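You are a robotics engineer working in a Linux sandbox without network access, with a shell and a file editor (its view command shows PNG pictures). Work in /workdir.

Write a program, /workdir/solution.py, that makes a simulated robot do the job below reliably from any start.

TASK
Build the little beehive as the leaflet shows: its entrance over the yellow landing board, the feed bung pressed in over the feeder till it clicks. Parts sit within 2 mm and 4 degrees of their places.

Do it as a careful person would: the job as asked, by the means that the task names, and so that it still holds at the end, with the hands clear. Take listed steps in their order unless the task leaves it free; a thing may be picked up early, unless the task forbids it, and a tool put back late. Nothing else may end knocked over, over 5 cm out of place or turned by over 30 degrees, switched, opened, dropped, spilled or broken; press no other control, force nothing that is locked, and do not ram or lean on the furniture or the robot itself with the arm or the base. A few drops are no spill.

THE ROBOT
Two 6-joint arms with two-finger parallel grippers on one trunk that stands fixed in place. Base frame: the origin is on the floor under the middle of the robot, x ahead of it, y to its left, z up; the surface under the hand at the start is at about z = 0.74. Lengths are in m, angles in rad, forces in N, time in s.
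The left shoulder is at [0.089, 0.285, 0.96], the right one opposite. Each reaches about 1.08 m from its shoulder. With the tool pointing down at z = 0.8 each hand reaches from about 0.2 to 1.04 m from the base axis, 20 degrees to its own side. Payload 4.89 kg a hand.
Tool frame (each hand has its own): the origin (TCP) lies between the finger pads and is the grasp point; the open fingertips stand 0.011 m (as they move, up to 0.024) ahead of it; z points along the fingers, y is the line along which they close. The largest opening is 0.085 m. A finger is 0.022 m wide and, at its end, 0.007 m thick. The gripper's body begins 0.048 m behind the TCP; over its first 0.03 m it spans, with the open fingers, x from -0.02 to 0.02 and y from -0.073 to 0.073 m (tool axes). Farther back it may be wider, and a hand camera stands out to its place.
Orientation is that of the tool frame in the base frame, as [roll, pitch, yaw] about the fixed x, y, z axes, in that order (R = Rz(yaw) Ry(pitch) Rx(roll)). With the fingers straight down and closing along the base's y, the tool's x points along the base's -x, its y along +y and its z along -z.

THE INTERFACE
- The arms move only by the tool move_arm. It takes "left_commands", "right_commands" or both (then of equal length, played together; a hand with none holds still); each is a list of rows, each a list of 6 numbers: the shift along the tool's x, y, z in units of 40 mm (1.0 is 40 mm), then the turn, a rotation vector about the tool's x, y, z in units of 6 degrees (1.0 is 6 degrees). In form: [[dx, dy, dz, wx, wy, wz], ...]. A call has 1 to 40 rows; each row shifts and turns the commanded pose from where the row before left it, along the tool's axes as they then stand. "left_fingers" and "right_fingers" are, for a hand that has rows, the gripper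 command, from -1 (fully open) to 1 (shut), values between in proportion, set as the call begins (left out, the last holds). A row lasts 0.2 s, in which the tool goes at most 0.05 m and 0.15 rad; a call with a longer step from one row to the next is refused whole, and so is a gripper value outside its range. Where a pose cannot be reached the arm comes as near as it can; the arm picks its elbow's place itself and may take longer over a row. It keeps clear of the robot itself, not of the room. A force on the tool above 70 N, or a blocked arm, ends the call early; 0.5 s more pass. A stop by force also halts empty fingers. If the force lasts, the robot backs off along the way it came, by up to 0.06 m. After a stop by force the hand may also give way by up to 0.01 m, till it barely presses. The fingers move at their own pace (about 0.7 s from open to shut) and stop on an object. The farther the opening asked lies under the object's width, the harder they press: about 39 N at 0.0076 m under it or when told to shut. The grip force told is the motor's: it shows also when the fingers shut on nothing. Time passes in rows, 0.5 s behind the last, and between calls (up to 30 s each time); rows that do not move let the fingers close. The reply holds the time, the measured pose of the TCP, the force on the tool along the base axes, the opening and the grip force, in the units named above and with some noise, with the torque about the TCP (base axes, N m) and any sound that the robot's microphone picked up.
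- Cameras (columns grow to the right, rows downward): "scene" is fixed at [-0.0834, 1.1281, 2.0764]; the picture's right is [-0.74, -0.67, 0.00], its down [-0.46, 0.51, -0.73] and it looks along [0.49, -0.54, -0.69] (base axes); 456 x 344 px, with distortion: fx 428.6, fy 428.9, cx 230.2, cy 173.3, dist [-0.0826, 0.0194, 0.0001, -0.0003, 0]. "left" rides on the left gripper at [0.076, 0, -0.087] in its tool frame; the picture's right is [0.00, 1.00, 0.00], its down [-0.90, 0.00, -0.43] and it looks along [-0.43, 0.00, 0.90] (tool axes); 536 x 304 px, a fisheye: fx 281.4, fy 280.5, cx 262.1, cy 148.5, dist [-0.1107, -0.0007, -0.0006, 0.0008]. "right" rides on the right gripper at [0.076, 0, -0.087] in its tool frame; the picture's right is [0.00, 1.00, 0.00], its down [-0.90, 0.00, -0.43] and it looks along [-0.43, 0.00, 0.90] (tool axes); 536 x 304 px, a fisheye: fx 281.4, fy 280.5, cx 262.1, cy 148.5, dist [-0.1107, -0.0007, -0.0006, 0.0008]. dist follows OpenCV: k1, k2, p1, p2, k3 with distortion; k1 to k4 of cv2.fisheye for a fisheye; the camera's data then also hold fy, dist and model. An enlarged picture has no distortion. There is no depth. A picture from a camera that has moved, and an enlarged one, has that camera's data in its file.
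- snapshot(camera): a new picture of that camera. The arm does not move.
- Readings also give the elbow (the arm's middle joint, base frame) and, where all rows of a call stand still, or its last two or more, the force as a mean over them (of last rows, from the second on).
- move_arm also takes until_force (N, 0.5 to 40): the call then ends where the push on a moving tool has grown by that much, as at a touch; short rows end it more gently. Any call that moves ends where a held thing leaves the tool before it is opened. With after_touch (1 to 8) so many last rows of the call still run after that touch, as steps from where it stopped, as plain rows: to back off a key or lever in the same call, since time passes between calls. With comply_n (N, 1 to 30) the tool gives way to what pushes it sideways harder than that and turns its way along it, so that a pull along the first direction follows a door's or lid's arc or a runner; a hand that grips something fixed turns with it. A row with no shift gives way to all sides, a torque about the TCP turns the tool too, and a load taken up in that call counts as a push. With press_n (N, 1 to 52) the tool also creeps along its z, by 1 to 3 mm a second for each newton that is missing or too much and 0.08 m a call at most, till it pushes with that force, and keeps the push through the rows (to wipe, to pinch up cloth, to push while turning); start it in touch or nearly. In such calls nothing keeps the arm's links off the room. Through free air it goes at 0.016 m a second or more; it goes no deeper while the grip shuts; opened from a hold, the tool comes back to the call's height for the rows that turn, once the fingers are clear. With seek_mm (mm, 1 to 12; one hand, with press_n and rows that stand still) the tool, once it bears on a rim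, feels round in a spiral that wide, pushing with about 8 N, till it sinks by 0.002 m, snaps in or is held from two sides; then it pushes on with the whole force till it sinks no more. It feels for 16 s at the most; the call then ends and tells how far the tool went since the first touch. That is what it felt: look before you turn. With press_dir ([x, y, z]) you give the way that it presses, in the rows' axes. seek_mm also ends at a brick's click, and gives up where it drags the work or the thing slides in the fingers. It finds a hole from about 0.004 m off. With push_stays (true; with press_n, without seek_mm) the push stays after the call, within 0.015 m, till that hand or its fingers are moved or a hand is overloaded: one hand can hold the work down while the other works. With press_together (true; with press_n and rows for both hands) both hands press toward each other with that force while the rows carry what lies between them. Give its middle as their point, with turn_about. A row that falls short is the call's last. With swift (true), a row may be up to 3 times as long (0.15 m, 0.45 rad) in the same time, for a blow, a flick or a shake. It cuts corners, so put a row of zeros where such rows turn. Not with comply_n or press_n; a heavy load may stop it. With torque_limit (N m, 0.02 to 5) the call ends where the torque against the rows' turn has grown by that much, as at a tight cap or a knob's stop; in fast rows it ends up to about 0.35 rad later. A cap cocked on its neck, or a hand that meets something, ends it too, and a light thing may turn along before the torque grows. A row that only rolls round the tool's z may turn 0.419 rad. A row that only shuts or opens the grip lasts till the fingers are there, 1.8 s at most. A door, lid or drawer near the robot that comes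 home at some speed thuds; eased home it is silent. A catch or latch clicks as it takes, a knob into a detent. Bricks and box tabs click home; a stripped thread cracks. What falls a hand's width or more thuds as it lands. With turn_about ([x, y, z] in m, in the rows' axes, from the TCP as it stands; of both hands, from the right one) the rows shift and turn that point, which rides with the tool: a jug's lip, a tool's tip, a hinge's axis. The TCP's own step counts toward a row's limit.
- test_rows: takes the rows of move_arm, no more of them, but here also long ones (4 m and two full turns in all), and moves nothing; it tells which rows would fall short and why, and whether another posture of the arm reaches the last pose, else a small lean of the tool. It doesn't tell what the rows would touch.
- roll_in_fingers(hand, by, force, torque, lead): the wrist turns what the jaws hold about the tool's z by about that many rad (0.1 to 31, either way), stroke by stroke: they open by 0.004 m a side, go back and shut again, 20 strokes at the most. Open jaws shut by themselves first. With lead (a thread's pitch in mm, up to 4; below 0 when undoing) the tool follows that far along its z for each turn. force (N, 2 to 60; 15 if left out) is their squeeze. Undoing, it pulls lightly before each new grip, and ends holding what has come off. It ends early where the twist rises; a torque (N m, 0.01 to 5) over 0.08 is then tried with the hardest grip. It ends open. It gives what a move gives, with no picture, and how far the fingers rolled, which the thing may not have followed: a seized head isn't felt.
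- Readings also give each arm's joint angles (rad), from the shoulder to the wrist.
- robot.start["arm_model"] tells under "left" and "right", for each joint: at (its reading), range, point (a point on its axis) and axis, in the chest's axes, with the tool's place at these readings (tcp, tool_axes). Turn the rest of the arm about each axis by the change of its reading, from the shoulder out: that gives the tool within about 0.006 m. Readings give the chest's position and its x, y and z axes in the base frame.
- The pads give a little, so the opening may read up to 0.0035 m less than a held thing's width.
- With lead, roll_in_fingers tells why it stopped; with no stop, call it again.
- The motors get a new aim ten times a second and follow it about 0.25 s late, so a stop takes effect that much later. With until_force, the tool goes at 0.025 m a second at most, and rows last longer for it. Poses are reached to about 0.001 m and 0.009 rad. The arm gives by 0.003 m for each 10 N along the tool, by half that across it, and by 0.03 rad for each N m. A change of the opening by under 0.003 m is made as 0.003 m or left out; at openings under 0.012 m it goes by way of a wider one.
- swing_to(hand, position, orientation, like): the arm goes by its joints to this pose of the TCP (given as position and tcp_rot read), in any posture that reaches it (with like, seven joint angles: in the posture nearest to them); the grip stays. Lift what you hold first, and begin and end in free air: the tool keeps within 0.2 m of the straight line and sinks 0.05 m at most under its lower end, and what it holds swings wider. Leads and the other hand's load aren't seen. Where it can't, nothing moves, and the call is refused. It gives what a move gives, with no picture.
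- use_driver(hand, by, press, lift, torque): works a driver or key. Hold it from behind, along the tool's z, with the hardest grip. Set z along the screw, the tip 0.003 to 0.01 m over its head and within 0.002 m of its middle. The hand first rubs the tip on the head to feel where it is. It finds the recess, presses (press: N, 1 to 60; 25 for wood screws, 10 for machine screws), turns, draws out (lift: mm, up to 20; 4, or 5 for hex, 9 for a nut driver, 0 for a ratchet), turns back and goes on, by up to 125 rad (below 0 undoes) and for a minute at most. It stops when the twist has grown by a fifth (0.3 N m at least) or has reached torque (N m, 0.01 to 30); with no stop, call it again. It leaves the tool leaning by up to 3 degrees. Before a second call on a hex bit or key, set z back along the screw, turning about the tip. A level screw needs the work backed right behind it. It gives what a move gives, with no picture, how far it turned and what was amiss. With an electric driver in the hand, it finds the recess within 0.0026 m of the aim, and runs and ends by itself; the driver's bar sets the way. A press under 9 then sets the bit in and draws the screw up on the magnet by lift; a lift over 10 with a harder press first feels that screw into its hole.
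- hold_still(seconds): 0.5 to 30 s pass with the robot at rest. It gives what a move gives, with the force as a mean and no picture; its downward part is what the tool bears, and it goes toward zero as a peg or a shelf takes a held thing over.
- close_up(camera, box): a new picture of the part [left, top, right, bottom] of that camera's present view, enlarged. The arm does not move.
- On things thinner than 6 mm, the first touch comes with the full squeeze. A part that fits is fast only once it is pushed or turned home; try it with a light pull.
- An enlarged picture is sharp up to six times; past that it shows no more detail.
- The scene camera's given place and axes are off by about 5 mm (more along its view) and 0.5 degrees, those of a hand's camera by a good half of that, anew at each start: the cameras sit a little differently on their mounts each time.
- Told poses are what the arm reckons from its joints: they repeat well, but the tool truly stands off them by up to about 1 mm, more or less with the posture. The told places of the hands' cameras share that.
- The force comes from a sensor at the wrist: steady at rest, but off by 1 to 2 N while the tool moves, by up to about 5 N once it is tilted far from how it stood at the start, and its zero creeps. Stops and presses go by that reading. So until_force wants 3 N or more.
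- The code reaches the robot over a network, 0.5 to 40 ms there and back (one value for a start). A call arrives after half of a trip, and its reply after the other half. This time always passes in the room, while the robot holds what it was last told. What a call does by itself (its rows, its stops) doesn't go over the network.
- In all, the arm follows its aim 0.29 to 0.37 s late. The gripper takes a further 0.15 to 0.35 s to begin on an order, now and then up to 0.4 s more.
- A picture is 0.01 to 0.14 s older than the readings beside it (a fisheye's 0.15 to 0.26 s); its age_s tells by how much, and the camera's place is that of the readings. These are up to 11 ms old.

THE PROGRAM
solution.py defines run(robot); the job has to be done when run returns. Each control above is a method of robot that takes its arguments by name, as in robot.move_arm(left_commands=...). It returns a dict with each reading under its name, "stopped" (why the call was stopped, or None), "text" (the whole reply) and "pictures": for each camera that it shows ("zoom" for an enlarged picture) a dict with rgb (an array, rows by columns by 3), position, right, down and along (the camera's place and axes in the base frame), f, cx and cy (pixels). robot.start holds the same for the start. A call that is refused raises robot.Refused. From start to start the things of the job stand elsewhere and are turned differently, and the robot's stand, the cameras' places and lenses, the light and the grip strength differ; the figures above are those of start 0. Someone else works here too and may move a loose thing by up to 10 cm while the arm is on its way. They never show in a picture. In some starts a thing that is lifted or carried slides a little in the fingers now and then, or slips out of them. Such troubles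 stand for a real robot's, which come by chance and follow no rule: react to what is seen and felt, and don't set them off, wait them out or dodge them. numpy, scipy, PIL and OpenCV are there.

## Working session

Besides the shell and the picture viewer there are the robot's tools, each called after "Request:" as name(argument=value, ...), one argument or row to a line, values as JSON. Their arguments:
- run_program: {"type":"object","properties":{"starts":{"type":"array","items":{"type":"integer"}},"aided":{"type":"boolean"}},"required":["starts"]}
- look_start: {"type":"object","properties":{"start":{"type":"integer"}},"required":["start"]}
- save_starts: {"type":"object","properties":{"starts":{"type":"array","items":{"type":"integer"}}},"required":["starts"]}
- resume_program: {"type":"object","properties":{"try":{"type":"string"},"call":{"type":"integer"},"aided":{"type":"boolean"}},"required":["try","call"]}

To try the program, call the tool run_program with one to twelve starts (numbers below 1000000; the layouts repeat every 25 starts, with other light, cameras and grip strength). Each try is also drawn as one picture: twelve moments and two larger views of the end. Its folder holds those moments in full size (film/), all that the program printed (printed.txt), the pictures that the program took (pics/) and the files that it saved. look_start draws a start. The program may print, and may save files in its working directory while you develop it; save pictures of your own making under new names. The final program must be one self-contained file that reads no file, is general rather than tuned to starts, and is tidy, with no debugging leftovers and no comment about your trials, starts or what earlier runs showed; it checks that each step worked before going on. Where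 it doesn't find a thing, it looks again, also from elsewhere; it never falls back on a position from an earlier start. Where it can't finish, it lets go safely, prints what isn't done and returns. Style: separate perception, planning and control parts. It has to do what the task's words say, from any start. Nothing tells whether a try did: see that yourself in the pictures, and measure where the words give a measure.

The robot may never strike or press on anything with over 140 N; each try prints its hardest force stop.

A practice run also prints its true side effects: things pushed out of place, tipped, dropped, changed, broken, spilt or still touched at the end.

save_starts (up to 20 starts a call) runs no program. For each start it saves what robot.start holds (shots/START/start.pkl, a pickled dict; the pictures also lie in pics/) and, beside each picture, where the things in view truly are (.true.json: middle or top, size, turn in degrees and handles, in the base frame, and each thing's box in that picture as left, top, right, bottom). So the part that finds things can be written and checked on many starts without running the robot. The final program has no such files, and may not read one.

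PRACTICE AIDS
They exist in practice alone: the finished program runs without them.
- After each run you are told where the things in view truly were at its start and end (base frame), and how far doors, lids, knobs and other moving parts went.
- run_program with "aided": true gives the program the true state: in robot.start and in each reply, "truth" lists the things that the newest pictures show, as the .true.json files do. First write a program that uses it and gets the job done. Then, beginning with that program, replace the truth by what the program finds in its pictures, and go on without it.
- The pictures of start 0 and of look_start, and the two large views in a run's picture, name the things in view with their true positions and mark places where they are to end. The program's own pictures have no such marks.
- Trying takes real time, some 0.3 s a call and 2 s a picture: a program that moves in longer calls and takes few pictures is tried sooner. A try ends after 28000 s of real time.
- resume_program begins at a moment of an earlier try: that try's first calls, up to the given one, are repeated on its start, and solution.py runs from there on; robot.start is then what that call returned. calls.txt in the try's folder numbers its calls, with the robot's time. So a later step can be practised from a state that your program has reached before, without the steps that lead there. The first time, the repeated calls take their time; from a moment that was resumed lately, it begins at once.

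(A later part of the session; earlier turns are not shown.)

```bash
cd /workdir && cat src/32_scene.py src/40_kinematics.py src/41_planner.py
```

```text
# ======================================================================================
# Perception: where everything is
# ======================================================================================

WORK_AREA = np.array([0.54, -0.68]), np.array([1.2, 0.68])
GOOD_MATCH = 0.22


class Thing:
    """A part or an obstacle. A part is `loose` until it is `built` into the hive."""

    def __init__(self, kind, place):
        self.kind, self.shape, self.pose = kind, copy.copy(kind.shape), place
        self.built = False

    @property
    def loose(self):
        return bool(self.kind.grips) and not self.built


def match(shape, place, views):
    """How well the pictures show the shape at this pose; GOOD_MATCH or more where they do."""
    return edge_quality(shape, place, views) * np.sqrt(colour_match(shape, place, views))


def fit_resting(kind, shape, start, views):
    """Fits a part that rests on the table or on something. One that doesn't stand upright may also lean."""
    if tilt_of(start) > 20 * DEG:
        axes = rot_z(yaw_of(start))
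        return fit_pose(shape, start, views, leeway_of((7, 7, 5), (12, 5, 8)), axes=axes)
    leeway = STANDING * [1, 1, 1, 1, 1, 0.01 if kind.turns == ROUND else 1]
    return fit_pose(shape, start, views, leeway, pivot=start[:3, 3])


def clearest(views, shape, place, count=3):
    """The views that show most of the shape, and from the most nearly above."""
    corners = apply(place, shape.corners)
    ranked = sorted(views, key=lambda view: view.slant(corners.mean(0)) - view.sees(corners, skip=shape).mean())
    return [view for view in ranked[:count] if view.sees(corners, skip=shape).any()]


class Scene:
    """The things on the table as last seen."""

    def __init__(self):
        self.things = []
        self.table = None

    def of(self, kind):
        return [thing for thing in self.things if thing.kind is kind]

    def veil(self, views):
        """Tells the views what may hide something in them."""
        for view in views:
            view.hidden = view.hidden[:1] + [(thing.shape, thing.pose) for thing in self.things]
        return views

    def is_free(self, shape, place):
        return all(gap(shape, place, other.shape, other.pose, 0) > -4 * MM for other in self.things if other.shape is not shape)

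    def search(self, kind, shape, overlay, rests, count=4):
        """The pose at which the overlay's views show the shape best, and how well."""
        yaws = np.arange(0, 360 / kind.turns, 5) * DEG
        found = [(0.0, None)]
        for rest in rests:
            if max(quality for quality, _ in found) > 1.5 * GOOD_MATCH:
                break
            upright = tilt_of(rest) < 20 * DEG
            turned = yaws[:1] if upright and kind.turns == ROUND else yaws if upright else np.arange(72) * 5 * DEG
            for _, guess in overlay.candidates(shape, rest, turned, count):
                views = clearest(overlay.views, shape, guess)
                for start in [guess] + ([half_turned(shape, guess)] if kind.turns == 1 else []):
                    if views and self.is_free(shape, start):
                        place = fit_resting(kind, shape, start, views)
                        found.append((match(shape, place, views), place))
        return max(found, key=lambda entry: entry[0])

    def update(self, thing, views, reach=0.0):
        """Fits a resting thing anew, and looks for it up to `reach` from there. Tells whether it was found."""
        self.veil(views)
        place = fit_resting(thing.kind, thing.shape, thing.pose, views)
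        quality = match(thing.shape, place, views)
        if reach and quality < 2 * GOOD_MATCH:
            middle = apply(thing.pose, thing.shape.centre)[:2]
            other, elsewhere = self.search(thing.kind, thing.shape, Overlay(views, middle - reach, middle + reach), thing.kind.rests)
            if other > 1.15 * quality:
                quality, place = other, min(thing.kind.alike(elsewhere), key=lambda p: turn_between(p, thing.pose))
        dbg_fit('update', thing, place, views, quality) #DEBUG
        if quality > GOOD_MATCH:
            self.shift(thing, place)
        return quality > GOOD_MATCH

    def shift(self, thing, place):
        """Takes the thing's new pose over, also for what is built together with it."""
        change = place @ inverse(thing.pose)
        for other in self.things:
            if other is thing or (other.built and thing.built):
                other.pose = change @ other.pose

    def take_stock(self, views):
        """Finds the things in pictures of the whole table and calibrates the cameras on them.
        Returns the kinds that were not found."""
        for hand in HANDS:
            own = [view for view in views if view.hand == hand]
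            own[0].source.table_tone = table_tone(own)
        self.things = []
        overlay = Overlay(self.veil(views), *WORK_AREA)
        standing = [[kind.shape, guess] for kind in (HIVE_FLOOR, CROWN_BOARD, HIVE_ROOF, MESH_SCREEN, FONDANT_FEEDER, HIVE_BODY)
                    for _, guess in overlay.candidates(kind.shape, kind.rests[0], np.arange(0, 360 / kind.turns, 5) * DEG, 1)]
        standing += [[FULL_RACK, guess] for _, guess in overlay.candidates(FULL_RACK, np.eye(4), np.arange(120) * 3 * DEG, 1)]
        calibrate(standing, views)

        overlay, missing = Overlay(views, *WORK_AREA), []
        _, rack = self.search(FRAME_RACK, FULL_RACK, overlay, FRAME_RACK.rests, 2)
        self.things.append(Thing(FRAME_RACK, rack))
        self.things += [Thing(kind, rack @ pose([x * MM, 0, RACK_BED])) for kind, x in RACK_SLOTS]
        for kind in (HIVE_BODY, HIVE_ROOF, HIVE_FLOOR, CROWN_BOARD, FONDANT_FEEDER, MESH_SCREEN, FEED_BUNG, CELL_PLUG,
                     ENTRANCE_SLIDE, BUNG_BLOCK):
            self.veil(views)
            quality, place = self.search(kind, kind.shape, overlay, kind.rests, 4 if kind is BUNG_BLOCK else 2)
            if quality > 0.6 * GOOD_MATCH:
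                self.things.append(Thing(kind, place))
            elif kind.grips:
                missing.append(kind)
        behind = Overlay(views, np.array([0.9, -0.5]), np.array([1.18, 0.5]), 0.23)
        feet = behind.candidates(LEAFLET_FOOT, np.eye(4), np.arange(-20, 21, 2) * DEG, 6)
        self.things += [Thing(LEAFLET_STAND, foot) for _, foot in feet if self.is_free(LEAFLET, foot)][:1]
        self.table = self._table_outline(overlay)
        return missing

    def _table_outline(self, overlay):
        """The convex outline of the things and of the bare top around them."""
        bare = cv2.GaussianBlur(overlay.colour(0, "table"), (0, 0), 1.5) > 0.45
        bare = cv2.morphologyEx(bare.astype(np.uint8), cv2.MORPH_OPEN, np.ones((7, 7)))
        corners = np.vstack([apply(thing.pose, thing.shape.corners)[:, :2] for thing in self.things])
        among = np.zeros_like(bare)
        cv2.fillConvexPoly(among, cv2.convexHull(((corners - overlay.origin) / overlay.CELL)[:, ::-1].astype(np.int32)), 1)
        _, labels = cv2.connectedComponents(bare)
        top = np.isin(labels, labels[(among & bare) > 0])
        return cv2.convexHull(np.vstack([corners, overlay.grid[top]]).astype(np.float32))

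    def on_table(self, shape, place, margin=0.0):
        return all(cv2.pointPolygonTest(self.table, (float(x), float(y)), True) > margin
                   for x, y, _ in apply(place, shape.corners))


def half_turned(shape, place):
    """The pose turned half way round about the upright through the shape's middle, or its origin if it stands."""
    pivot = place[:3, 3] if tilt_of(place) < 20 * DEG else apply(place, shape.centre)
    return nudged(place, np.array([0, 0, 0, 0, 0, np.pi]), pivot)


# ======================================================================================
# Planning: reach, clearance, grips and paths
# ======================================================================================

SIDE = {"left": 1, "right": -1}
ARM_SPAN = 0.817
WRIST_ROLL_RANGE = 3.0


def arm_base(hand):
    return np.array([0.06, SIDE[hand] * 0.42, 0.96])


def arm_posture(hand, tool):
    """For a tool pose: the distance from shoulder to wrist, the wrist's swing and roll, and where
    the wrist's housings are."""
    side, along = SIDE[hand], tool[:3, 2]
    base = arm_base(hand)
    centre = tool[:3, 3] - 0.242 * along - base
    heading = np.arctan2(centre[1], centre[0]) + side * np.arcsin(min(1, 0.134 / np.hypot(*centre[:2])))
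    ahead, across = np.array([np.cos(heading), np.sin(heading), 0]), np.array([-np.sin(heading), np.cos(heading), 0])
    link = unit(np.cross(along, across))
    wrist = centre - 0.1 * link
    swing = np.arccos(np.clip(-side * along @ across, -1, 1))
    roll = -side * np.arctan2(np.cross(-link, tool[:3, 0]) @ along, -link @ tool[:3, 0])
    housings = base + np.array([wrist, wrist + side * 0.13 * across])
    return np.hypot(wrist @ ahead, wrist[2]), swing, roll, housings


def strain(hand, tool):
    """0 for an easy pose of the arm, growing towards its limits, infinite beyond them."""
    span, swing, roll, housings = arm_posture(hand, tool)
    if (span > ARM_SPAN - 0.003 or span < 0.25 or abs(swing - np.pi / 2) > 1.1 or abs(roll) > WRIST_ROLL_RANGE
            or housings[:, 2].min() < TABLE_Z + 0.1):
        return np.inf
    return (max(0, span - 0.76) / 0.04) ** 2 + (max(0, abs(roll) - 2.4) / 0.5) ** 2 + (swing - np.pi / 2) ** 2


def glide(hand, start, end, step=0.04, turn_step=0.12):
    """Poses along the straight line, rolling the way round that the wrist's range allows."""
    twist = 0.0
    rolls = np.unwrap([arm_posture(hand, blend(start, end, s))[2] for s in np.linspace(0, 1, 9)])
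    if abs(rolls[-1]) > np.pi and abs(rolls[-1] - rolls[0]) > 0.3:
        twist = SIDE[hand] * np.sign(rolls[-1]) * 2 * np.pi
    probe = [blend(start, end, s) @ pose(rotation=rot_z(s * twist)) for s in np.linspace(0, 1, 13)]
    turn = 12 * max(turn_between(a, b) for a, b in zip(probe, probe[1:]))
    count = max(1, int(np.ceil(max(distance(start, end) / step, turn / turn_step))))
    return [blend(start, end, s) @ pose(rotation=rot_z(s * twist)) for s in np.arange(1, count + 1) / count]


def inward(hand, point):
    """The level direction from the point to the arm's base."""
    return unit((arm_base(hand) - point) * [1, 1, 0])


def backed(tool, length):
    """The tool pose drawn back along the fingers."""
    return tool @ pose([0, 0, -length])


WRIST_HOUSING = Shape([(-55, 55, -55, 55, -55, 55, "hand")])
HIVE_SPACE = Shape([(-97, 97, -67, 67, 0, 160, "wood"), (-91.5, -7.5, -105, -67, 0, 100, "wood")])
LET_GO = 4 * MM
LIFT_OFF = 25 * MM


@dataclasses.dataclass
class Move:
    """Taking a thing with a hand and a grip, and letting go of it `drop` above the goal."""
    hand: str
    grip: Grip
    goal: np.ndarray
    cost: float
    drop: float = 0.0


class Planner:
    """Chooses grips, places and paths that the arms reach and that touch nothing in the scene."""

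    def __init__(self, scene):
        self.scene = scene
        self.site = None

    def clearance(self, shape, place, without=None, enough=0.03):
        return min([gap(other.shape, other.pose, shape, place, enough) for other in self.scene.things
                    if other is not without], default=1.0)

    def hand_clearance(self, hand, tool, opening, without=None):
        housings = [self.clearance(WRIST_HOUSING, pose(point)) for point in arm_posture(hand, tool)[3]]
        return min(self.clearance(hand_shape(opening), tool, without), *housings)

    def access(self, hand, thing, place, grip, opening, rise=LIFT_OFF):
        """The cost of holding the thing at the place: of reaching it, and of moving straight up from there."""
        tool = place @ grip.tool
        cost = max(strain(hand, tool), strain(hand, shifted(tool, rise * UP)), strain(hand, backed(tool, 0.08)))
        shut, opened = hand_shape(grip.width), hand_shape(opening)
        if (cost == np.inf or min(height_over_table(shape, tool) for shape in (shut, opened)) < 1.5 * MM
                or gap(thing.shape, place, opened, tool) < 0 or gap(thing.shape, place, shut, tool) < -MM):
            return np.inf
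        least = np.inf
        for check, width in [(backed(tool, d), opening) for d in (0, 0.015, 0.035, 0.07)] + [(shifted(tool, rise * UP), grip.width)]:
            least = min(least, self.hand_clearance(hand, check, width, thing))
            if least < 0.8 * MM:
                return np.inf
        return cost + 2 * max(0, 1 - least / (8 * MM))

    def pickups(self, thing, balanced=True):
        """The hands and grips that can take the thing where it is, with their costs."""
        options = [(grip.cost + self.access(hand, thing, thing.pose, grip, grip.opening, LIFT_OFF if balanced else 0), hand, grip)
                   for hand in HANDS for grip in thing.kind.grips if grip.balanced or not balanced]
        return sorted((option for option in options if option[0] < np.inf), key=lambda option: option[0])

    def put_down(self, hand, thing, grip, goals, step=None):
        """The best way to put the thing, held in the grip, at one of the goals; None if there is none."""
        depth, most = (step.depth * MM + 0.01, step.drop * MM) if step else (LIFT_OFF, 0)
        for drop in np.arange(0, most + 1e-6, MM):
            costs = [self.access(hand, thing, shifted(goal, drop * UP), grip, grip.width + LET_GO, depth - drop)
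                     + 0.2 * turn_between(thing.pose, goal) for goal in goals]
            if min(costs) < np.inf:
                return Move(hand, grip, goals[int(np.argmin(costs))], min(costs) + 100 * drop, drop)
        return None

    def transfer(self, thing, goals, step=None, pickups=None):
        """The best way for one hand to bring the thing to one of the goals; None if there is none."""
        best = None
        for cost, hand, grip in self.pickups(thing) if pickups is None else pickups:
            if best and cost >= best.cost:
                break
            move = self.put_down(hand, thing, grip, goals, step)
            if move and (not best or cost + move.cost < best.cost):
                best = dataclasses.replace(move, cost=cost + move.cost)
        return best

    def route(self, hand, start, end, opening, load=None, in_hand=None):
        """Waypoints of a low, clear path from start to end; None if there is none."""
        def is_clear(a, b, margin):
            for tool in [a] + glide(hand, a, b, 0.02, 0.1):
                if strain(hand, tool) == np.inf or self.hand_clearance(hand, tool, opening, load) < margin:
                    return False
                if load and min(self.clearance(load.shape, tool @ in_hand, load),
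                                height_over_table(load.shape, tool @ in_hand)) < margin:
                    return False
            return True

        def above(tool, rise):
            for pull in (0, 0.02, 0.04, 0.07, 0.1):
                top = shifted(tool, rise * UP + pull * inward(hand, tool[:3, 3]))
                if strain(hand, top) < np.inf and (pull == 0 or is_clear(tool, top, 2 * MM)):
                    return top
            return None

        rises = (0, 0.02, 0.045, 0.075, 0.11, 0.15, 0.2)
        firsts, lasts = ([(rise, above(tool, rise)) for rise in rises] for tool in (start, end))
        for margin in (15 * MM, 6 * MM):
            firsts_clear, lasts_clear = ([(rise, top) for rise, top in tops if top is not None and is_clear(top, top, margin)]
                                         for tops in (firsts, lasts))
            for (_, a), (_, b) in sorted(itertools.product(firsts_clear, lasts_clear), key=lambda pair: pair[0][0] + pair[1][0]):
                middle = blend(a, b, 0.5)
                for via in ([], [shifted(middle, 0.08 * inward(hand, middle[:3, 3]))]):
                    if all(is_clear(p, q, margin) for p, q in zip([a] + via, via + [b])):
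                        return [a] + via + [b, end]
        return None

    def viewpoint(self, hand, thing, tool, opening):
        """A pose behind the tool pose from which the hand's camera has the thing in view."""
        far = backed(tool, 0.08 + 0.4 * thing.shape.radius)
        fine = strain(hand, far) < np.inf and self.hand_clearance(hand, far, opening) > 10 * MM
        return far if fine else backed(tool, 0.08)

    def choose_site(self):
        """Where to build: a place that both arms reach easily and from which little has to be cleared."""
        floor = self.scene.of(HIVE_FLOOR)[0]
        key_points = np.array([(-62, 0, 0), (65, 0, 0), (-49.5, -90, 0), (0, 61, 0), (0, -61, 0)]) * MM
        places = [flat_pose(x, y, yaw * DEG) for x in np.arange(0.68, 0.87, 0.02) for y in np.arange(-0.14, 0.17, 0.02)
                  for yaw in range(0, 360, 15)]
        options = []
        for place in [floor.pose] + places:
            farthest = max(np.linalg.norm((apply(place, key_points) - arm_base(hand))[:, :2], axis=1).max() for hand in HANDS)
            if farthest < 0.9 and (place is floor.pose or self.scene.on_table(FLOOR, place, 5 * MM)):
                cost = (max(0, farthest - 0.83) / 0.05) ** 2 + 0.3 * turn_between(place, floor.pose)
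                options.append((cost + (-2 if place is floor.pose else 0) + self._crowding(place, floor), place))
        pickups, best = self.pickups(floor), (np.inf, None)
        for cost, place in sorted(options, key=lambda option: option[0])[:60]:
            if cost < best[0] and place is not floor.pose:
                cost += min([c + strain(hand, place @ grip.tool) for c, hand, grip in pickups], default=np.inf) / 2
            best = min(best, (cost, place), key=lambda option: option[0])
        return best[1]

    def _crowding(self, site, floor):
        cost = 0.0
        for other in self.scene.things:
            apart = gap(other.shape, other.pose, HIVE_SPACE, site) if other is not floor else 1.0
            if apart >= self.room_needed(other):
                cost += 0.7 * max(0, 1 - apart / 0.05)
            elif not other.loose or other.kind in (WAX_FRAME, DIVISION_BOARD):
                return np.inf
            else:
                cost += 3 if other.kind in (MESH_SCREEN, FONDANT_FEEDER) else 6
        return cost

    @staticmethod
    def room_needed(thing):
        """How far the thing has to be from the hive, for the hive to be built and the thing to be taken."""
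        return 35 * MM if thing.shape.radius < 0.05 else 14 * MM

    def in_the_way(self):
        return [thing for thing in self.scene.things if thing.loose and thing.kind is not HIVE_FLOOR
                and gap(thing.shape, thing.pose, HIVE_SPACE, self.site) < self.room_needed(thing) - 3 * MM]

    def spots(self, thing):
        """Free places on the table for the thing, the handiest first."""
        options = []
        level = nudged(thing.pose, np.zeros(6))
        level[:2, 3] -= apply(level, thing.shape.centre)[:2]
        for x, y in itertools.product(np.arange(0.62, 0.96, 0.025), np.arange(-0.6, 0.61, 0.025)):
            for yaw in np.arange(0, 2 * np.pi / thing.kind.turns - 1e-6, np.pi / 4):
                place = flat_pose(x, y, yaw, 0) @ level
                reach = min(np.linalg.norm((place[:3, 3] - arm_base(hand))[:2]) for hand in HANDS)
                options.append((2 * distance(place, thing.pose) + (max(0, reach - 0.8) / 0.05) ** 2 + 0.1 * abs(wrap(yaw)), place))
        for room in (40 * MM, 20 * MM):
            for _, place in sorted(options, key=lambda option: option[0]):
                if (self.scene.on_table(thing.shape, place, 10 * MM) and self.clearance(thing.shape, place, thing, room) > room
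                        and (self.site is None or gap(thing.shape, place, HIVE_SPACE, self.site) > room + 15 * MM)):
                    yield place

    def set_aside(self, thing, then=None):
        """A move that puts the thing on a free spot at which `then` holds; None if there is none."""
        pickups, origin = self.pickups(thing), thing.pose
        for spot in itertools.islice(self.spots(thing), 150 if pickups else 0):
            move = self.transfer(thing, [spot], pickups=pickups)
            if move and self._holds_at(thing, spot, then or (lambda: self.pickups(thing))):
                return move
        return None

    @staticmethod
    def _holds_at(thing, place, condition):
        origin, thing.pose = thing.pose, place
        try:
            return bool(condition())
        finally:
            thing.pose = origin

    def drag(self, thing):
        """A straight pull over the table that brings a far thing to where it can be lifted; None if there is none."""
        best = None
        pickups = self.pickups(thing, balanced=False)
        for side, heading in itertools.product(HANDS, np.arange(-60, 61, 15) * DEG):
            way = rot_z(heading) @ inward(side, thing.pose[:3, 3])
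            least = min(8 * MM, self.clearance(thing.shape, thing.pose, thing) - MM)
            for length in np.arange(0.02, 0.21, 0.02):
                goal = shifted(thing.pose, length * way)
                if self.clearance(thing.shape, goal, thing) < least:
                    break
                lifting = self._lifting_cost(thing, goal) + 8 * length
                for cost, hand, grip in pickups[:4]:
                    if cost / 2 + lifting < (best.cost if best else np.inf):
                        if self.access(hand, thing, goal, grip, grip.opening, 0) < np.inf:
                            best = Move(hand, grip, goal, cost / 2 + lifting)
        return best

    def _lifting_cost(self, thing, place):
        return min(grip.cost + strain(hand, shifted(place @ grip.tool, 0.05 * UP))
                   for hand in HANDS for grip in thing.kind.grips if grip.balanced)

    def hand_over(self, thing, goals, step):
        """Two moves that meet in the air: one hand takes the thing, the other takes it over and puts it
        at a goal. None if there are none."""
        takings = self.pickups(thing)
        placings = [self.put_down(hand, thing, grip, goals, step) for hand in HANDS for grip in thing.kind.grips if grip.balanced]
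        pairs = [(cost + second.cost + second.grip.cost, hand, grip, second)
                 for cost, hand, grip in takings for second in placings if second and second.hand != hand]
        best = (np.inf, None)
        for cost, hand, grip, second in sorted(pairs, key=lambda pair: pair[0]):
            if cost >= best[0]:
                break
            if gap(hand_shape(grip.opening), grip.tool, hand_shape(second.grip.opening), second.grip.tool) > 5 * MM:
                effort, place = self.meeting_place(hand, grip, second.grip, thing)
                if cost + effort < best[0]:
                    best = (cost + effort, (Move(hand, grip, place, cost + effort), second))
        return best[1]

    def meeting_place(self, giver, given, taken, thing):
        """The easiest pose of the thing at which both hands hold it, and its cost."""
        a, b = given.tool[:3, 2], taken.tool[:3, 2]
        if abs(a @ b) > 0.8:
            return np.inf, None
        down, across = unit(a + b), unit(a - b)
        own = np.c_[np.cross(across, down), across, down]
        toward = np.array([0, -SIDE[giver], 0])
        facing = np.c_[np.cross(toward, -UP), toward, -UP] @ own.T
        options = []
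        for height, yaw, pitch in itertools.product((0.2, 0.28), (0, -20, 20), (0, -20)):
            rotation = rot_z(yaw * DEG) @ rot_y(pitch * DEG) @ facing
            place = pose(np.array([0.66, 0, TABLE_Z + height]) - rotation @ thing.shape.centre, rotation)
            cost = height + 0.005 * (abs(yaw) + abs(pitch))
            for hand, grip in ((giver, given), (other_hand(giver), taken)):
                for tool in (place @ grip.tool, backed(place @ grip.tool, 0.08)):
                    cost += strain(hand, tool) / 4 if self.hand_clearance(hand, tool, grip.opening, thing) > 0.02 else np.inf
            options.append((cost, place))
        return min(options, key=lambda option: option[0])


def other_hand(hand):
    return HANDS[1 - HANDS.index(hand)]
```

```bash
cd /workdir && cat src/50_arms.py src/51_skills.py src/60_job.py dev/debug.py dev/load.py
```

```text
# ======================================================================================
# Control: the arms
# ======================================================================================

WIDEST = 0.085


def rows_through(poses):
    steps = [inverse(a) @ b for a, b in zip(poses, poses[1:])]
    return [np.r_[s[:3, 3] / 0.04, rot_vector(s[:3, :3]) / (6 * DEG)].tolist() for s in steps]


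class Arms:
    """The robot's calls in terms of poses."""

    def __init__(self, robot):
        self.robot, self.state = robot, robot.start
        self.cameras = {hand: Camera() for hand in HANDS}
        self.aim = {hand: self.tool(hand) for hand in HANDS}
        self.settled = True

    def tool(self, hand):
        return pose(self.state[hand + "_position"], Rotation.from_euler("xyz", self.state[hand + "_tcp_rot"]).as_matrix())

    def opening(self, hand):
        return self.state[hand + "_opening"]

    def force(self, hand):
        return np.array(self.state[hand + "_force"])

    def follow(self, paths, widths=None, **options):
        """Plays a list of poses for each hand in paths. Returns why it was stopped, or None."""
        count = max(map(len, paths.values()))
        paths = {hand: poses + poses[-1:] * (count - len(poses)) for hand, poses in paths.items()}
        options.update({hand + "_fingers": float(np.clip(1 - 2 * width / WIDEST, -1, 1))
                        for hand, width in (widths or {}).items()})
        for first in range(0, count, 40):
            chunk = {hand: [self.aim[hand]] + poses[first:first + 40] for hand, poses in paths.items()}
            self.state = self.robot.move_arm(**{hand + "_commands": rows_through(poses)
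                                                for hand, poses in chunk.items()}, **options)
            self.settled = False
            dbg_call(self, chunk, options) #DEBUG
            for hand, poses in chunk.items():
                self._update_aim(hand, poses)
            if self.state["stopped"]:
                break
        return self.state["stopped"]

    def _update_aim(self, hand, poses):
        """Keeps track of the commanded pose, from which the next rows count."""
        tool, aim = self.tool(hand), poses[-1]
        if self.state["stopped"]:
            passed = [blend(a, b, s) for a, b in zip(poses, poses[1:]) for s in np.linspace(0, 1, 21)]
            aim = min(passed, key=lambda p: distance(p, tool) + 0.05 * turn_between(p, tool))
        pressing = np.linalg.norm(self.force(hand)) > 7
        if not pressing and (distance(aim, tool) > 2 * MM or turn_between(aim, tool) > 0.014):
            aim = tool
        self.aim[hand] = aim

    def move(self, hand, *targets, step=0.04, width=None, **options):
        """Goes through the targets on straight lines."""
        poses = [self.aim[hand]]
        for target in targets:
            if len(poses) == 1 or distance(poses[-1], target) + turn_between(poses[-1], target) > 1e-6:
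                poses += poses[1:][-1:] + glide(hand, poses[-1], target, step, min(0.12, max(4 * step, 0.03)))
        return self.follow({hand: poses[1:]}, None if width is None else {hand: width}, **options)

    def move_both(self, targets, width=None):
        return self.follow({hand: glide(hand, self.aim[hand], target) for hand, target in targets.items()},
                           width and dict.fromkeys(targets, width))

    def set_fingers(self, hand, width):
        self.follow({hand: [self.aim[hand]] * 2}, {hand: width})
        return self.opening(hand)

    def rest(self, seconds=0.5):
        self.state = self.robot.hold_still(seconds=seconds)
        self.settled = True

    def picture(self, hand, points=None):
        """A picture from the hand's camera, enlarged to the points if there are any."""
        if not self.settled:
            self.rest()
        blank = View(self.robot.start["pictures"][hand], self.cameras[hand])
        blank.told = self.tool(hand) @ CAMERA_IN_TOOL
        rows, columns = blank.rgb.shape[:2]
        low, high = np.zeros(2), np.array([columns, rows])
        if points is not None:
            pixels = blank.project(points)
            low = np.clip(pixels.min(0) - 6, 0, high - 60)
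            high = np.clip(pixels.max(0) + 6, low + 60, high)
        if high[0] - low[0] > rows:
            picture = self.robot.snapshot(camera=hand)["pictures"][hand]
        else:
            picture = self.robot.close_up(camera=hand, box=[int(v) for v in np.r_[low, high]])["pictures"]["zoom"]
        view = View(picture, self.cameras[hand], hand, self.tool(hand), self.opening(hand))
        view.hidden = [(hand_shape(view.opening, False), view.tool)]
        return view


# ======================================================================================
# Control: looking, taking and putting
# ======================================================================================

PARKED = {hand: pose([0.58, SIDE[hand] * 0.5, 1.07], TOOL_DOWN) for hand in HANDS}
IN_HAND = leeway_of((4, 1.5, 3), (1.2, 4, 1.2))
SLIPPED_IN_HAND = leeway_of((14, 2, 10), (2, 18, 2))
HOVER = 10 * MM
SEATED = 2 * MM
SEARCH_OFFSETS = np.array([(0, 0), (0, 0), (1, 0), (-1, 0), (0, 1), (0, -1), (1.4, 1.4), (-1.4, -1.4), (1.4, -1.4), (-1.4, 1.4)]) * MM


class Mishap(Exception):
    """Something went wrong that a new look and a new try may mend."""


@dataclasses.dataclass
class Hold:
    """A thing in a hand: its pose in the tool's frame, the opening it gave, and where it came from."""
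    thing: Thing
    grip: Grip
    in_hand: np.ndarray
    opening: float
    origin: np.ndarray


def looking_at(target, length, heading, tilt):
    """The tool pose at which the hand's camera looks at the target from that far, tilted from straight down."""
    axes = rot_z(heading) @ rot_y(-tilt) @ TOOL_DOWN @ rot_z(90 * DEG)
    return pose(np.asarray(target) - length * axes[:, 2], axes) @ inverse(CAMERA_IN_TOOL)


class Skills:
    """Single actions, each of which checks its own outcome and raises Mishap where that is wrong."""

    def __init__(self, arms, scene, planner):
        self.arms, self.scene, self.planner = arms, scene, planner
        self.holds = {}

    # ---- moving about

    def move(self, hand, *targets, **options):
        """Moves on straight lines and keeps track of what the hand holds."""
        stopped = self.arms.move(hand, *targets, **options)
        hold = self.holds.get(hand)
        if hold:
            hold.thing.pose = self.arms.tool(hand) @ hold.in_hand
            if self.arms.opening(hand) < hold.opening - min(0.6 * hold.opening, 4 * MM):
                del self.holds[hand]
                raise Mishap(f"the {hold.thing.kind.name} slipped out of the fingers")
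        return stopped

    def travel(self, hand, tool, width=None):
        """Goes to the tool pose on a clear path."""
        hold = self.holds.get(hand)
        opening = max(self.arms.opening(hand), width or 0)
        way = self.planner.route(hand, self.arms.aim[hand], tool, opening, hold and hold.thing, hold and hold.in_hand)
        if way is None:
            raise Mishap(f"no clear path for the {hand} hand")
        stopped = self.move(hand, *way, step=0.025 if hold else 0.04, width=width)
        if stopped or distance(self.arms.tool(hand), tool) > 6 * MM:
            raise Mishap(f"the {hand} hand fell short ({stopped})")

    def park(self, hand):
        if distance(self.arms.aim[hand], PARKED[hand]) > 0.01:
            self.travel(hand, PARKED[hand])

    def steered(self, hand, tool):
        """The pose to command so that the tool, which stands a little off its command, gets to this one."""
        return tool @ inverse(self.arms.tool(hand)) @ self.arms.aim[hand]

    # ---- looking

    def look(self, hand, points=None):
        return self.scene.veil([self.arms.picture(hand, points)])

    def survey(self):
        """Pictures of the whole table, some with the hands turned, as calibrating needs."""
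        stations = [{hand: pose([x, y, 1.08], rot_y(-tilt * DEG) @ TOOL_DOWN) for hand, y in zip(HANDS, ys)}
                    for x, tilt, *ys in ((0.65, 0, 0.45, -0.15), (0.65, 0, 0.15, -0.45), (0.85, 6, 0.16, -0.45), (0.85, 6, 0.45, -0.16))]
        stations += [{hand: looking_at([0.76, SIDE[hand] * 0.25, 0.8], 0.3, heading * DEG, 15 * DEG) for hand in HANDS}
                     for heading in (85, -85)]
        views = []
        for station in stations:
            self.arms.move_both(station, WIDEST)
            views += [self.arms.picture(hand) for hand in HANDS]
        self.arms.move_both(PARKED)
        return views

    def sight_held(self, hand, views):
        """Measures how the held thing sits in the fingers."""
        hold, tool = self.holds[hand], self.arms.tool(hand)
        shape, pads = hold.thing.shape, apply(tool, [0, 0, fingertip_ahead(hold.grip.width) - 6 * MM])
        fits = [fit_pose(shape, tool @ hold.in_hand, views, leeway, pads, tool[:3, :3]) for leeway in (IN_HAND, SLIPPED_IN_HAND)]
        near, far = (match(shape, place, views) for place in fits)
        place = fit_pose(shape, fits[1], views, IN_HAND, pads, tool[:3, :3]) if far > 1.1 * near else fits[0]
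        dbg_fit('held %.2f/%.2f' % (near, far), hold.thing, place, views, max(near, far), tool) #DEBUG
        if max(near, far) > 0.5 * GOOD_MATCH:
            hold.in_hand, hold.thing.pose = inverse(tool) @ place, place
        return max(near, far) > 0.5 * GOOD_MATCH

    # ---- taking and letting go

    def take(self, thing, move):
        """Looks at the thing from close by and takes it."""
        hand, grip, expected = move.hand, move.grip, thing.pose
        self.park(other_hand(hand))
        self.travel(hand, self.planner.viewpoint(hand, thing, thing.pose @ grip.tool, grip.opening), grip.opening)
        if not self.scene.update(thing, self.look(hand), 0.12):
            raise Mishap(f"the {thing.kind.name} is not where it was")
        if distance(thing.pose, expected) > 6 * MM or turn_between(thing.pose, expected) > 8 * DEG:
            raise Mishap(f"the {thing.kind.name} has moved")
        self.grasp(hand, thing, grip)

    def grasp(self, hand, thing, grip):
        tool = thing.pose @ grip.tool
        self.move(hand, backed(tool, 0.045))
        if self.move(hand, backed(tool, -2 * MM * grip.shallow), step=0.004, until_force=4 if grip.shallow else 6):
            short = (inverse(self.arms.tool(hand)) @ tool)[2, 3]
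            self.move(hand, backed(self.arms.tool(hand), 0.6 * MM if short < 2.5 * MM else 0.06))
            if short >= 2.5 * MM:
                raise Mishap(f"the fingers met something on their way to the {thing.kind.name}")
        elif grip.shallow:
            self.move(hand, tool)
        opening = self.arms.set_fingers(hand, 0)
        if not max(grip.width - 4.5 * MM, 1.5 * MM) < opening < grip.width + 2.5 * MM:
            self.let_go(hand, grip.opening)
            raise Mishap(f"the fingers missed the {thing.kind.name}")
        in_hand = inverse(self.arms.tool(hand)) @ thing.pose
        self.holds[hand] = Hold(thing, grip, shifted(in_hand, [0, inverse(grip.tool)[1, 3] - in_hand[1, 3], 0]), opening, thing.pose)

    def let_go(self, hand, width):
        self.holds.pop(hand, None)
        self.arms.set_fingers(hand, max(width, 13 * MM))
        self.move(hand, backed(self.arms.aim[hand], 0.03), step=0.01)
        self.move(hand, backed(self.arms.aim[hand], 0.05))

    def lift(self, hand):
        if self.move(hand, shifted(self.arms.aim[hand], LIFT_OFF * UP), step=0.004, until_force=15):
            raise Mishap(f"the {self.holds[hand].thing.kind.name} is stuck")

    def drag(self, hand, goal):
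        hold = self.holds[hand]
        self.move(hand, shifted(self.arms.aim[hand], (goal - hold.thing.pose)[:3, 3] + 0.7 * MM * UP), step=0.005, until_force=15)
        self.let_go(hand, hold.grip.opening)

    # ---- putting

    def tool_for(self, hand, place):
        return place @ inverse(self.holds[hand].in_hand)

    def lower(self, hand, goal, force, beyond=3 * MM):
        """Lowers the held thing straight down until it bears. Returns how far over the goal it is then."""
        thing = self.holds[hand].thing
        way = thing.pose[2, 3] - goal[2, 3] + beyond
        self.move(hand, shifted(self.arms.aim[hand], -way * UP), step=0.003, until_force=force)
        return (apply(thing.pose, thing.shape.centre) - apply(goal, thing.shape.centre))[2]

    def set_down(self, hand, goal):
        """Stands the held thing on the table, or wherever the goal is, and lets go."""
        hold = self.holds[hand]
        self.travel(hand, self.tool_for(hand, shifted(goal, LIFT_OFF * UP)))
        self.sight_held(hand, self.look(hand))
        self.move(hand, self.steered(hand, self.tool_for(hand, shifted(goal, 0.8 * LIFT_OFF * UP))), step=0.01)
        self.lower(hand, goal, 3 + 10 * hold.thing.kind.mass, 8 * MM)
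        self.let_go(hand, hold.grip.opening)
        hold.thing.pose = goal

    def line_up(self, hand, place, heights):
        """Brings the held thing over the place, through these heights, so that its foot is exactly over it."""
        self.move(hand, self.steered(hand, self.tool_for(hand, shifted(place, heights[0] * UP))), step=0.01)
        for height in heights[1:]:
            off = (shifted(place, height * UP) - self.holds[hand].thing.pose)[:3, 3]
            self.move(hand, shifted(self.arms.aim[hand], off), step=0.004)

    def fit_in(self, move, step, host):
        """Brings the held thing over its seat in the host, measures both, and lowers it in."""
        hand, hold, depth = move.hand, self.holds[move.hand], step.depth * MM
        seat = inverse(host.pose) @ move.goal
        stand_off = host.pose[:3, :3] @ np.multiply(step.stand_off, MM)
        self.travel(hand, self.tool_for(hand, shifted(move.goal, (depth + HOVER + 8 * MM) * UP + stand_off)))
        for number, offset in enumerate(SEARCH_OFFSETS):
            if number < 2:
                self.move(hand, self.tool_for(hand, shifted(host.pose @ seat, (depth + HOVER) * UP + stand_off)), step=0.01)
                around = [apply(place, hold.thing.shape.corners * 1.2) for place in (hold.thing.pose, host.pose @ seat)]
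                views = self.look(hand, np.vstack(around + [apply(host.pose, host.shape.corners * 0.5)]))
                if not self.sight_held(hand, views):
                    raise Mishap(f"the {step.kind.name} doesn't sit in the fingers as it should")
                if not step.covers and not self.scene.update(host, self.scene.veil(views)):
                    raise Mishap(f"the {host.kind.name} is not where it was")
            goal = host.pose @ seat
            aimed = shifted(goal, host.pose[:3, :2] @ offset)
            self.line_up(hand, aimed, depth + np.array([7, 4.5, 2.5]) * MM)
            over = self.lower(hand, shifted(goal, move.drop * UP), 5 + 10 * step.kind.mass, 0 if move.drop else 3 * MM)
            dbg(f'  lowered: over {over / MM:.1f} of {step.depth}, off {((inverse(goal) @ hold.thing.pose)[:2, 3] / MM).round(1)} F {self.arms.force(hand)}') #DEBUG
            if over < max(SEATED, step.press * depth):
                return goal
            self.move(hand, shifted(self.arms.aim[hand], (depth - over - move.drop + 5 * MM) * UP), step=0.005)
        raise Mishap(f"the {step.kind.name} doesn't go in")

    def press_home(self, hand, thing):
        """Presses on the middle of the thing with shut fingers. Tells whether it clicked."""
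        top = apply(thing.pose, [0, 0, thing.shape.corners[-1, 2]])
        turn = self.arms.aim[hand][:3, :3]
        tool = pose(top - turn[:, 2] * fingertip_ahead(0), turn)
        self.move(hand, shifted(tool, 0.02 * UP), width=0)
        self.move(hand, shifted(tool, -0.022 * UP), step=0.002, until_force=36)
        dbg(f'  pressed to {(self.arms.tool(hand) - tool)[2, 3] / MM:.1f}', self.arms.state['text'][-300:]) #DEBUG
        self.move(hand, shifted(tool, 0.02 * UP), backed(shifted(tool, 0.02 * UP), 0.06))

    def pass_over(self, first, second):
        """Hands the held thing over to the other hand."""
        giver, taker, hold = first.hand, second.hand, self.holds[first.hand]
        thing = hold.thing
        self.travel(giver, self.tool_for(giver, first.goal))
        self.sight_held(giver, self.look(giver, apply(thing.pose, thing.shape.corners * 1.3)))
        self.travel(taker, backed(thing.pose @ second.grip.tool, 0.07), second.grip.opening)
        views = self.look(taker, apply(thing.pose, thing.shape.corners * 1.3))
        views[0].hidden.append((hand_shape(hold.opening), self.arms.tool(giver)))
        place = fit_pose(thing.shape, thing.pose, views, leeway_of((5, 5, 2), (3, 3, 3)), axes=self.arms.tool(taker)[:3, :3])
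        dbg_fit('taker', thing, place, views, match(thing.shape, place, views)) #DEBUG
        if match(thing.shape, place, views) > 0.5 * GOOD_MATCH:
            thing.pose = place
        self.grasp(taker, thing, second.grip)
        self.let_go(giver, first.grip.opening + 8 * MM)
        self.park(giver)


# ======================================================================================
# Control: the job
# ======================================================================================

TRIES = 8


class Builder:
    """Works through the leaflet. After a mishap it makes the hands free, looks again and plans anew."""

    def __init__(self, robot):
        self.arms, self.scene = Arms(robot), Scene()
        self.planner = Planner(self.scene)
        self.skills = Skills(self.arms, self.scene, self.planner)

    def build(self):
        missing = self.scene.take_stock(self.skills.survey())
        dbg_scene(self) #DEBUG
        self.persist(self.place_floor)
        for step in STEPS:
            self.persist(lambda: self.do_step(step))
        for hand in HANDS:
            self.skills.park(hand)

    def persist(self, action):
        """Calls the action until it tells that it is done."""
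        for _ in range(TRIES):
            try:
                if action():
                    return
            except Mishap as mishap:
                print("Trying again:", mishap)
                if self.skills.holds:
                    raise
        raise Mishap("too many tries")

    def shift(self, thing, move):
        dbg(f'shift {thing.kind.name} {move.hand} to {move.goal[:2, 3].round(3)} cost {move.cost:.1f}') #DEBUG
        self.skills.take(thing, move)
        self.skills.lift(move.hand)
        self.skills.set_down(move.hand, move.goal)

    def pull_nearer(self, thing):
        move = self.planner.drag(thing)
        if move:
            dbg(f'drag {thing.kind.name} {move.hand} to {move.goal[:2, 3].round(3)} cost {move.cost:.1f}') #DEBUG
            self.skills.take(thing, move)
            self.skills.drag(move.hand, move.goal)
        return bool(move)

    def place_floor(self):
        floor = self.scene.of(HIVE_FLOOR)[0]
        pickups = self.planner.pickups(floor)
        if (not pickups or pickups[0][0] > 3) and self.pull_nearer(floor):
            return False
        if self.planner.site is None:
            self.planner.site = self.planner.choose_site()
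            dbg('site', self.planner.site[:2, 3].round(3), yaw_of(self.planner.site) / DEG) #DEBUG
        for thing in self.planner.in_the_way():
            move = self.planner.set_aside(thing)
            if move:
                self.shift(thing, move)
                return False
        if distance(floor.pose, self.planner.site) > 5 * MM:
            self.shift(floor, self.planner.transfer(floor, [self.planner.site]))
        floor.built = True
        return True

    def do_step(self, step):
        host = self.scene.of(step.host)[0]
        thing = [thing for thing in self.scene.of(step.kind) if thing.loose][0]
        goals = step.goals(host.pose)
        move = self.planner.transfer(thing, goals, step)
        if (not move or move.cost > 4) and any(not grip.balanced for grip in step.kind.grips) and self.pull_nearer(thing):
            return False
        first = move
        if not move:
            first, move = self.planner.hand_over(thing, goals, step) or (None, None)
        if not move:
            self.shift(thing, self.planner.set_aside(thing, lambda: self.planner.transfer(thing, goals, step)))
            return False
        dbg(f'STEP {thing.kind.name} {move.hand} tilt {180 - tilt_of(move.goal @ move.grip.tool) / DEG:.0f} cost {move.cost:.1f} t={self.arms.state["clock"]}') #DEBUG
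        hand, seat = move.hand, inverse(host.pose) @ move.goal
        if step.covers:
            self.skills.park(other_hand(hand))
            self.skills.travel(hand, self.planner.viewpoint(hand, thing, move.goal @ move.grip.tool, WIDEST), WIDEST)
            self.scene.update(host, self.skills.look(hand))
        self.skills.take(thing, first)
        self.skills.lift(first.hand)
        if first is not move:
            self.skills.pass_over(first, move)
        move.goal = host.pose @ seat
        goal = self.skills.fit_in(move, step, host)
        self.skills.let_go(hand, move.grip.width + LET_GO)
        thing.pose, thing.built = goal, True
        if step.press:
            self.skills.press_home(hand, thing)
        dbg_verify(self, hand, thing, host) #DEBUG
        return True


def run(robot):
    dbg_start(robot) #DEBUG
    Builder(robot).build()

# ---- debugging (dev builds only)
import os, pickle, time
_D={'n':0,'t0':time.time(),'robot':None,'verbose':False}
def dbg(*a): print(*a,flush=True)
def dbg_start(robot): _D['robot']=robot
def _overlay(view,items):
    im=np.ascontiguousarray(np.clip(view.rgb*(110/view.rgb.mean()),0,255).astype(np.uint8))
    k=2 if im.shape[0]<400 else 1
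    im=cv2.resize(im,None,fx=k,fy=k,interpolation=cv2.INTER_CUBIC)
    for shape,place in items:
        p,_=shape.outline(apply(inverse(place),view.eye)); p=apply(place,p); p=p[view.sees(p,skip=shape)]
        for q in (view.project(p)+0.5)*k-0.5: cv2.circle(im,(int(q[0]*16),int(q[1]*16)),12,(0,255,0),-1,cv2.LINE_AA,4)
    return im
def dbg_fit(tag,thing,place,views,quality,tool=None):
    if _D['robot'] is None: return
    _D['n']+=1; R=np.eye(3) if tool is None else tool[:3,:3]; c=thing.shape.centre
    d=R.T@(apply(place,c)-apply(thing.pose,c))/MM; r=R.T@rot_vector(place[:3,:3]@thing.pose[:3,:3].T)/DEG
    print(f"  #{_D['n']} {tag} {thing.kind.name} q{quality:.2f} d{d.round(1)} r{r.round(1)}",flush=True)
    cv2.imwrite(f"f{_D['n']:03d}.jpg",_overlay(views[0],[(thing.shape,place)])[:,:,::-1])
    v=views[0]
    pickle.dump(dict(told=v.told,focal=v.focal,middle=v.middle,model=v.model,dist=v.dist,rgb=v.rgb,hand=v.hand,tool=v.tool,opening=v.opening,mount=v.source.mount,tone=v.source.table_tone,
        kind=thing.kind.name,before=thing.pose,after=place,hidden=[(s.boxes,s.low,s.high,p) for s,p in v.hidden if s is not thing.shape]),open(f"f{_D['n']:03d}.pkl",'wb'))
def dbg_call(arms,chunk,options):
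    s=arms.state
    extra=[l for l in s['text'].split('\n') if l.split(':')[0] not in s]
    with open('moves.txt','a') as f:
        for h in chunk: print(s['clock'],h,len(chunk[h])-1,options,s[h+'_position'],'F',s[h+'_force'],s[h+'_ft_torque'],'w',s[h+'_opening'],s[h+'_grasp_force'],s['stopped'],extra,file=f)
    if any('sound' in l or 'heard' in l or 'click' in l for l in s['text'].split('\n')): print('  SOUND',[l for l in s['text'].split('\n') if 'sound' in l or 'heard' in l or 'click' in l])
def dbg_scene(b):
    print('cams',*[np.r_[c.mount[:3,3]/MM,rot_vector(c.mount[:3,:3])/DEG].round(1) for c in b.arms.cameras.values()],len(b.scene.things),f"real {time.time()-_D['t0']:.0f}")
def dbg_verify(b,hand,thing,host):
    views=b.skills.look(hand); b.scene.update(host,views); b.scene.veil(views)
    place=fit_pose(thing.shape,thing.pose,views,leeway_of((3,3,5),(3,3,3)))
    dbg_fit('verify',thing,place,views,match(thing.shape,place,views),host.pose)
import glob, pickle, json, sys, os
_src=''.join(open(f).read() for f in sorted(glob.glob('/workdir/src/*.py'))+['/workdir/dev/debug.py'])
exec(compile(_src,'solution','exec'),globals())
def overlay(view,items,scale=1,col=(0,255,0)):
    im=np.ascontiguousarray(np.clip(view.rgb*(110/view.rgb.mean()),0,255).astype(np.uint8))
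    if scale!=1: im=cv2.resize(im,None,fx=scale,fy=scale,interpolation=cv2.INTER_CUBIC)
    for shape,place in items:
        p,_=shape.outline(apply(inverse(place),view.eye))
        p=apply(place,p); p=p[view.sees(p,skip=shape)]
        for q in (view.project(p)+0.5)*scale-0.5:
            cv2.circle(im,(int(q[0]*16),int(q[1]*16)),12,col,-1,cv2.LINE_AA,4)
    return im
def tile(ims,cols,out='/tmp/a.png'):
    h=max(i.shape[0] for i in ims); w=max(i.shape[1] for i in ims)
    W=np.zeros((h*((len(ims)+cols-1)//cols),w*cols,3),np.uint8)
    for k,i in enumerate(ims): W[(k//cols)*h:(k//cols)*h+i.shape[0],(k%cols)*w:(k%cols)*w+i.shape[1]]=i
    cv2.imwrite(out,W[:,:,::-1])
def getview(run,name,cal=None):
    cal=cal or pickle.load(open(f'/workdir/runs/{run}/cal.pkl','rb'))
    z=pickle.load(open(f'/workdir/runs/{run}/{name}.pkl','rb'))
    c=Camera(); c.mount=cal[z['hand']]; v=View(z,c,z['hand']); v.truth=z.get('truth'); v.z=z
    return v,cal.get(name.rsplit('_',1)[0])
def ortho(v,T,axis,val,ra,rb,k=4,tick=10,gain=None):
    ia,ib=[i for i in range(3) if i!=axis]
    A,B=np.meshgrid(np.arange(ra[0],ra[1],1/k),np.arange(rb[1],rb[0],-1/k))
    P=np.zeros(A.shape+(3,)); P[...,ia]=A; P[...,ib]=B; P[...,axis]=val
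    im=cv2.remap(v.rgb,v.project(apply(T,P*MM)).astype(np.float32),None,cv2.INTER_CUBIC)
    im=np.clip(im*(gain or 120/v.rgb.mean()),0,255).astype(np.uint8); o=im.copy()
    for a in range(int(np.ceil(ra[0]/tick))*tick,ra[1],tick):
        x=int((a-ra[0])*k); cv2.line(o,(x,0),(x,9999),(0,255,255),1); 
    for b in range(int(np.ceil(rb[0]/tick))*tick,rb[1],tick):
        y=int((rb[1]-b)*k); cv2.line(o,(0,y),(9999,y),(0,255,255),1)
    im=cv2.addWeighted(im,0.8,o,0.2,0)
    for a in range(int(np.ceil(ra[0]/tick))*tick,ra[1],tick): cv2.putText(im,str(a),(int((a-ra[0])*k)-8,12),0,0.35,(255,255,255),1)
    for b in range(int(np.ceil(rb[0]/tick))*tick,rb[1],tick): cv2.putText(im,str(b),(2,int((rb[1]-b)*k)+4),0,0.35,(255,255,255),1)
    return im
def unraw(d,mounts):
    v=View.__new__(View); v.__dict__.update(d); v.source=mounts[d['hand']]; v._gradients={}
    v.hidden=[(hand_shape(v.opening,False),v.tool)] if v.hand else []
    return v
def all_truth(start):
    d={}
    for c in ('scene','left','right'):
        for t in json.load(open(f'/workdir/shots/{start%25}/pics/000_{c}.true.json'))['things']: d[(t['name'],tuple(t['centre']))]=t
    return list(d.values())
```

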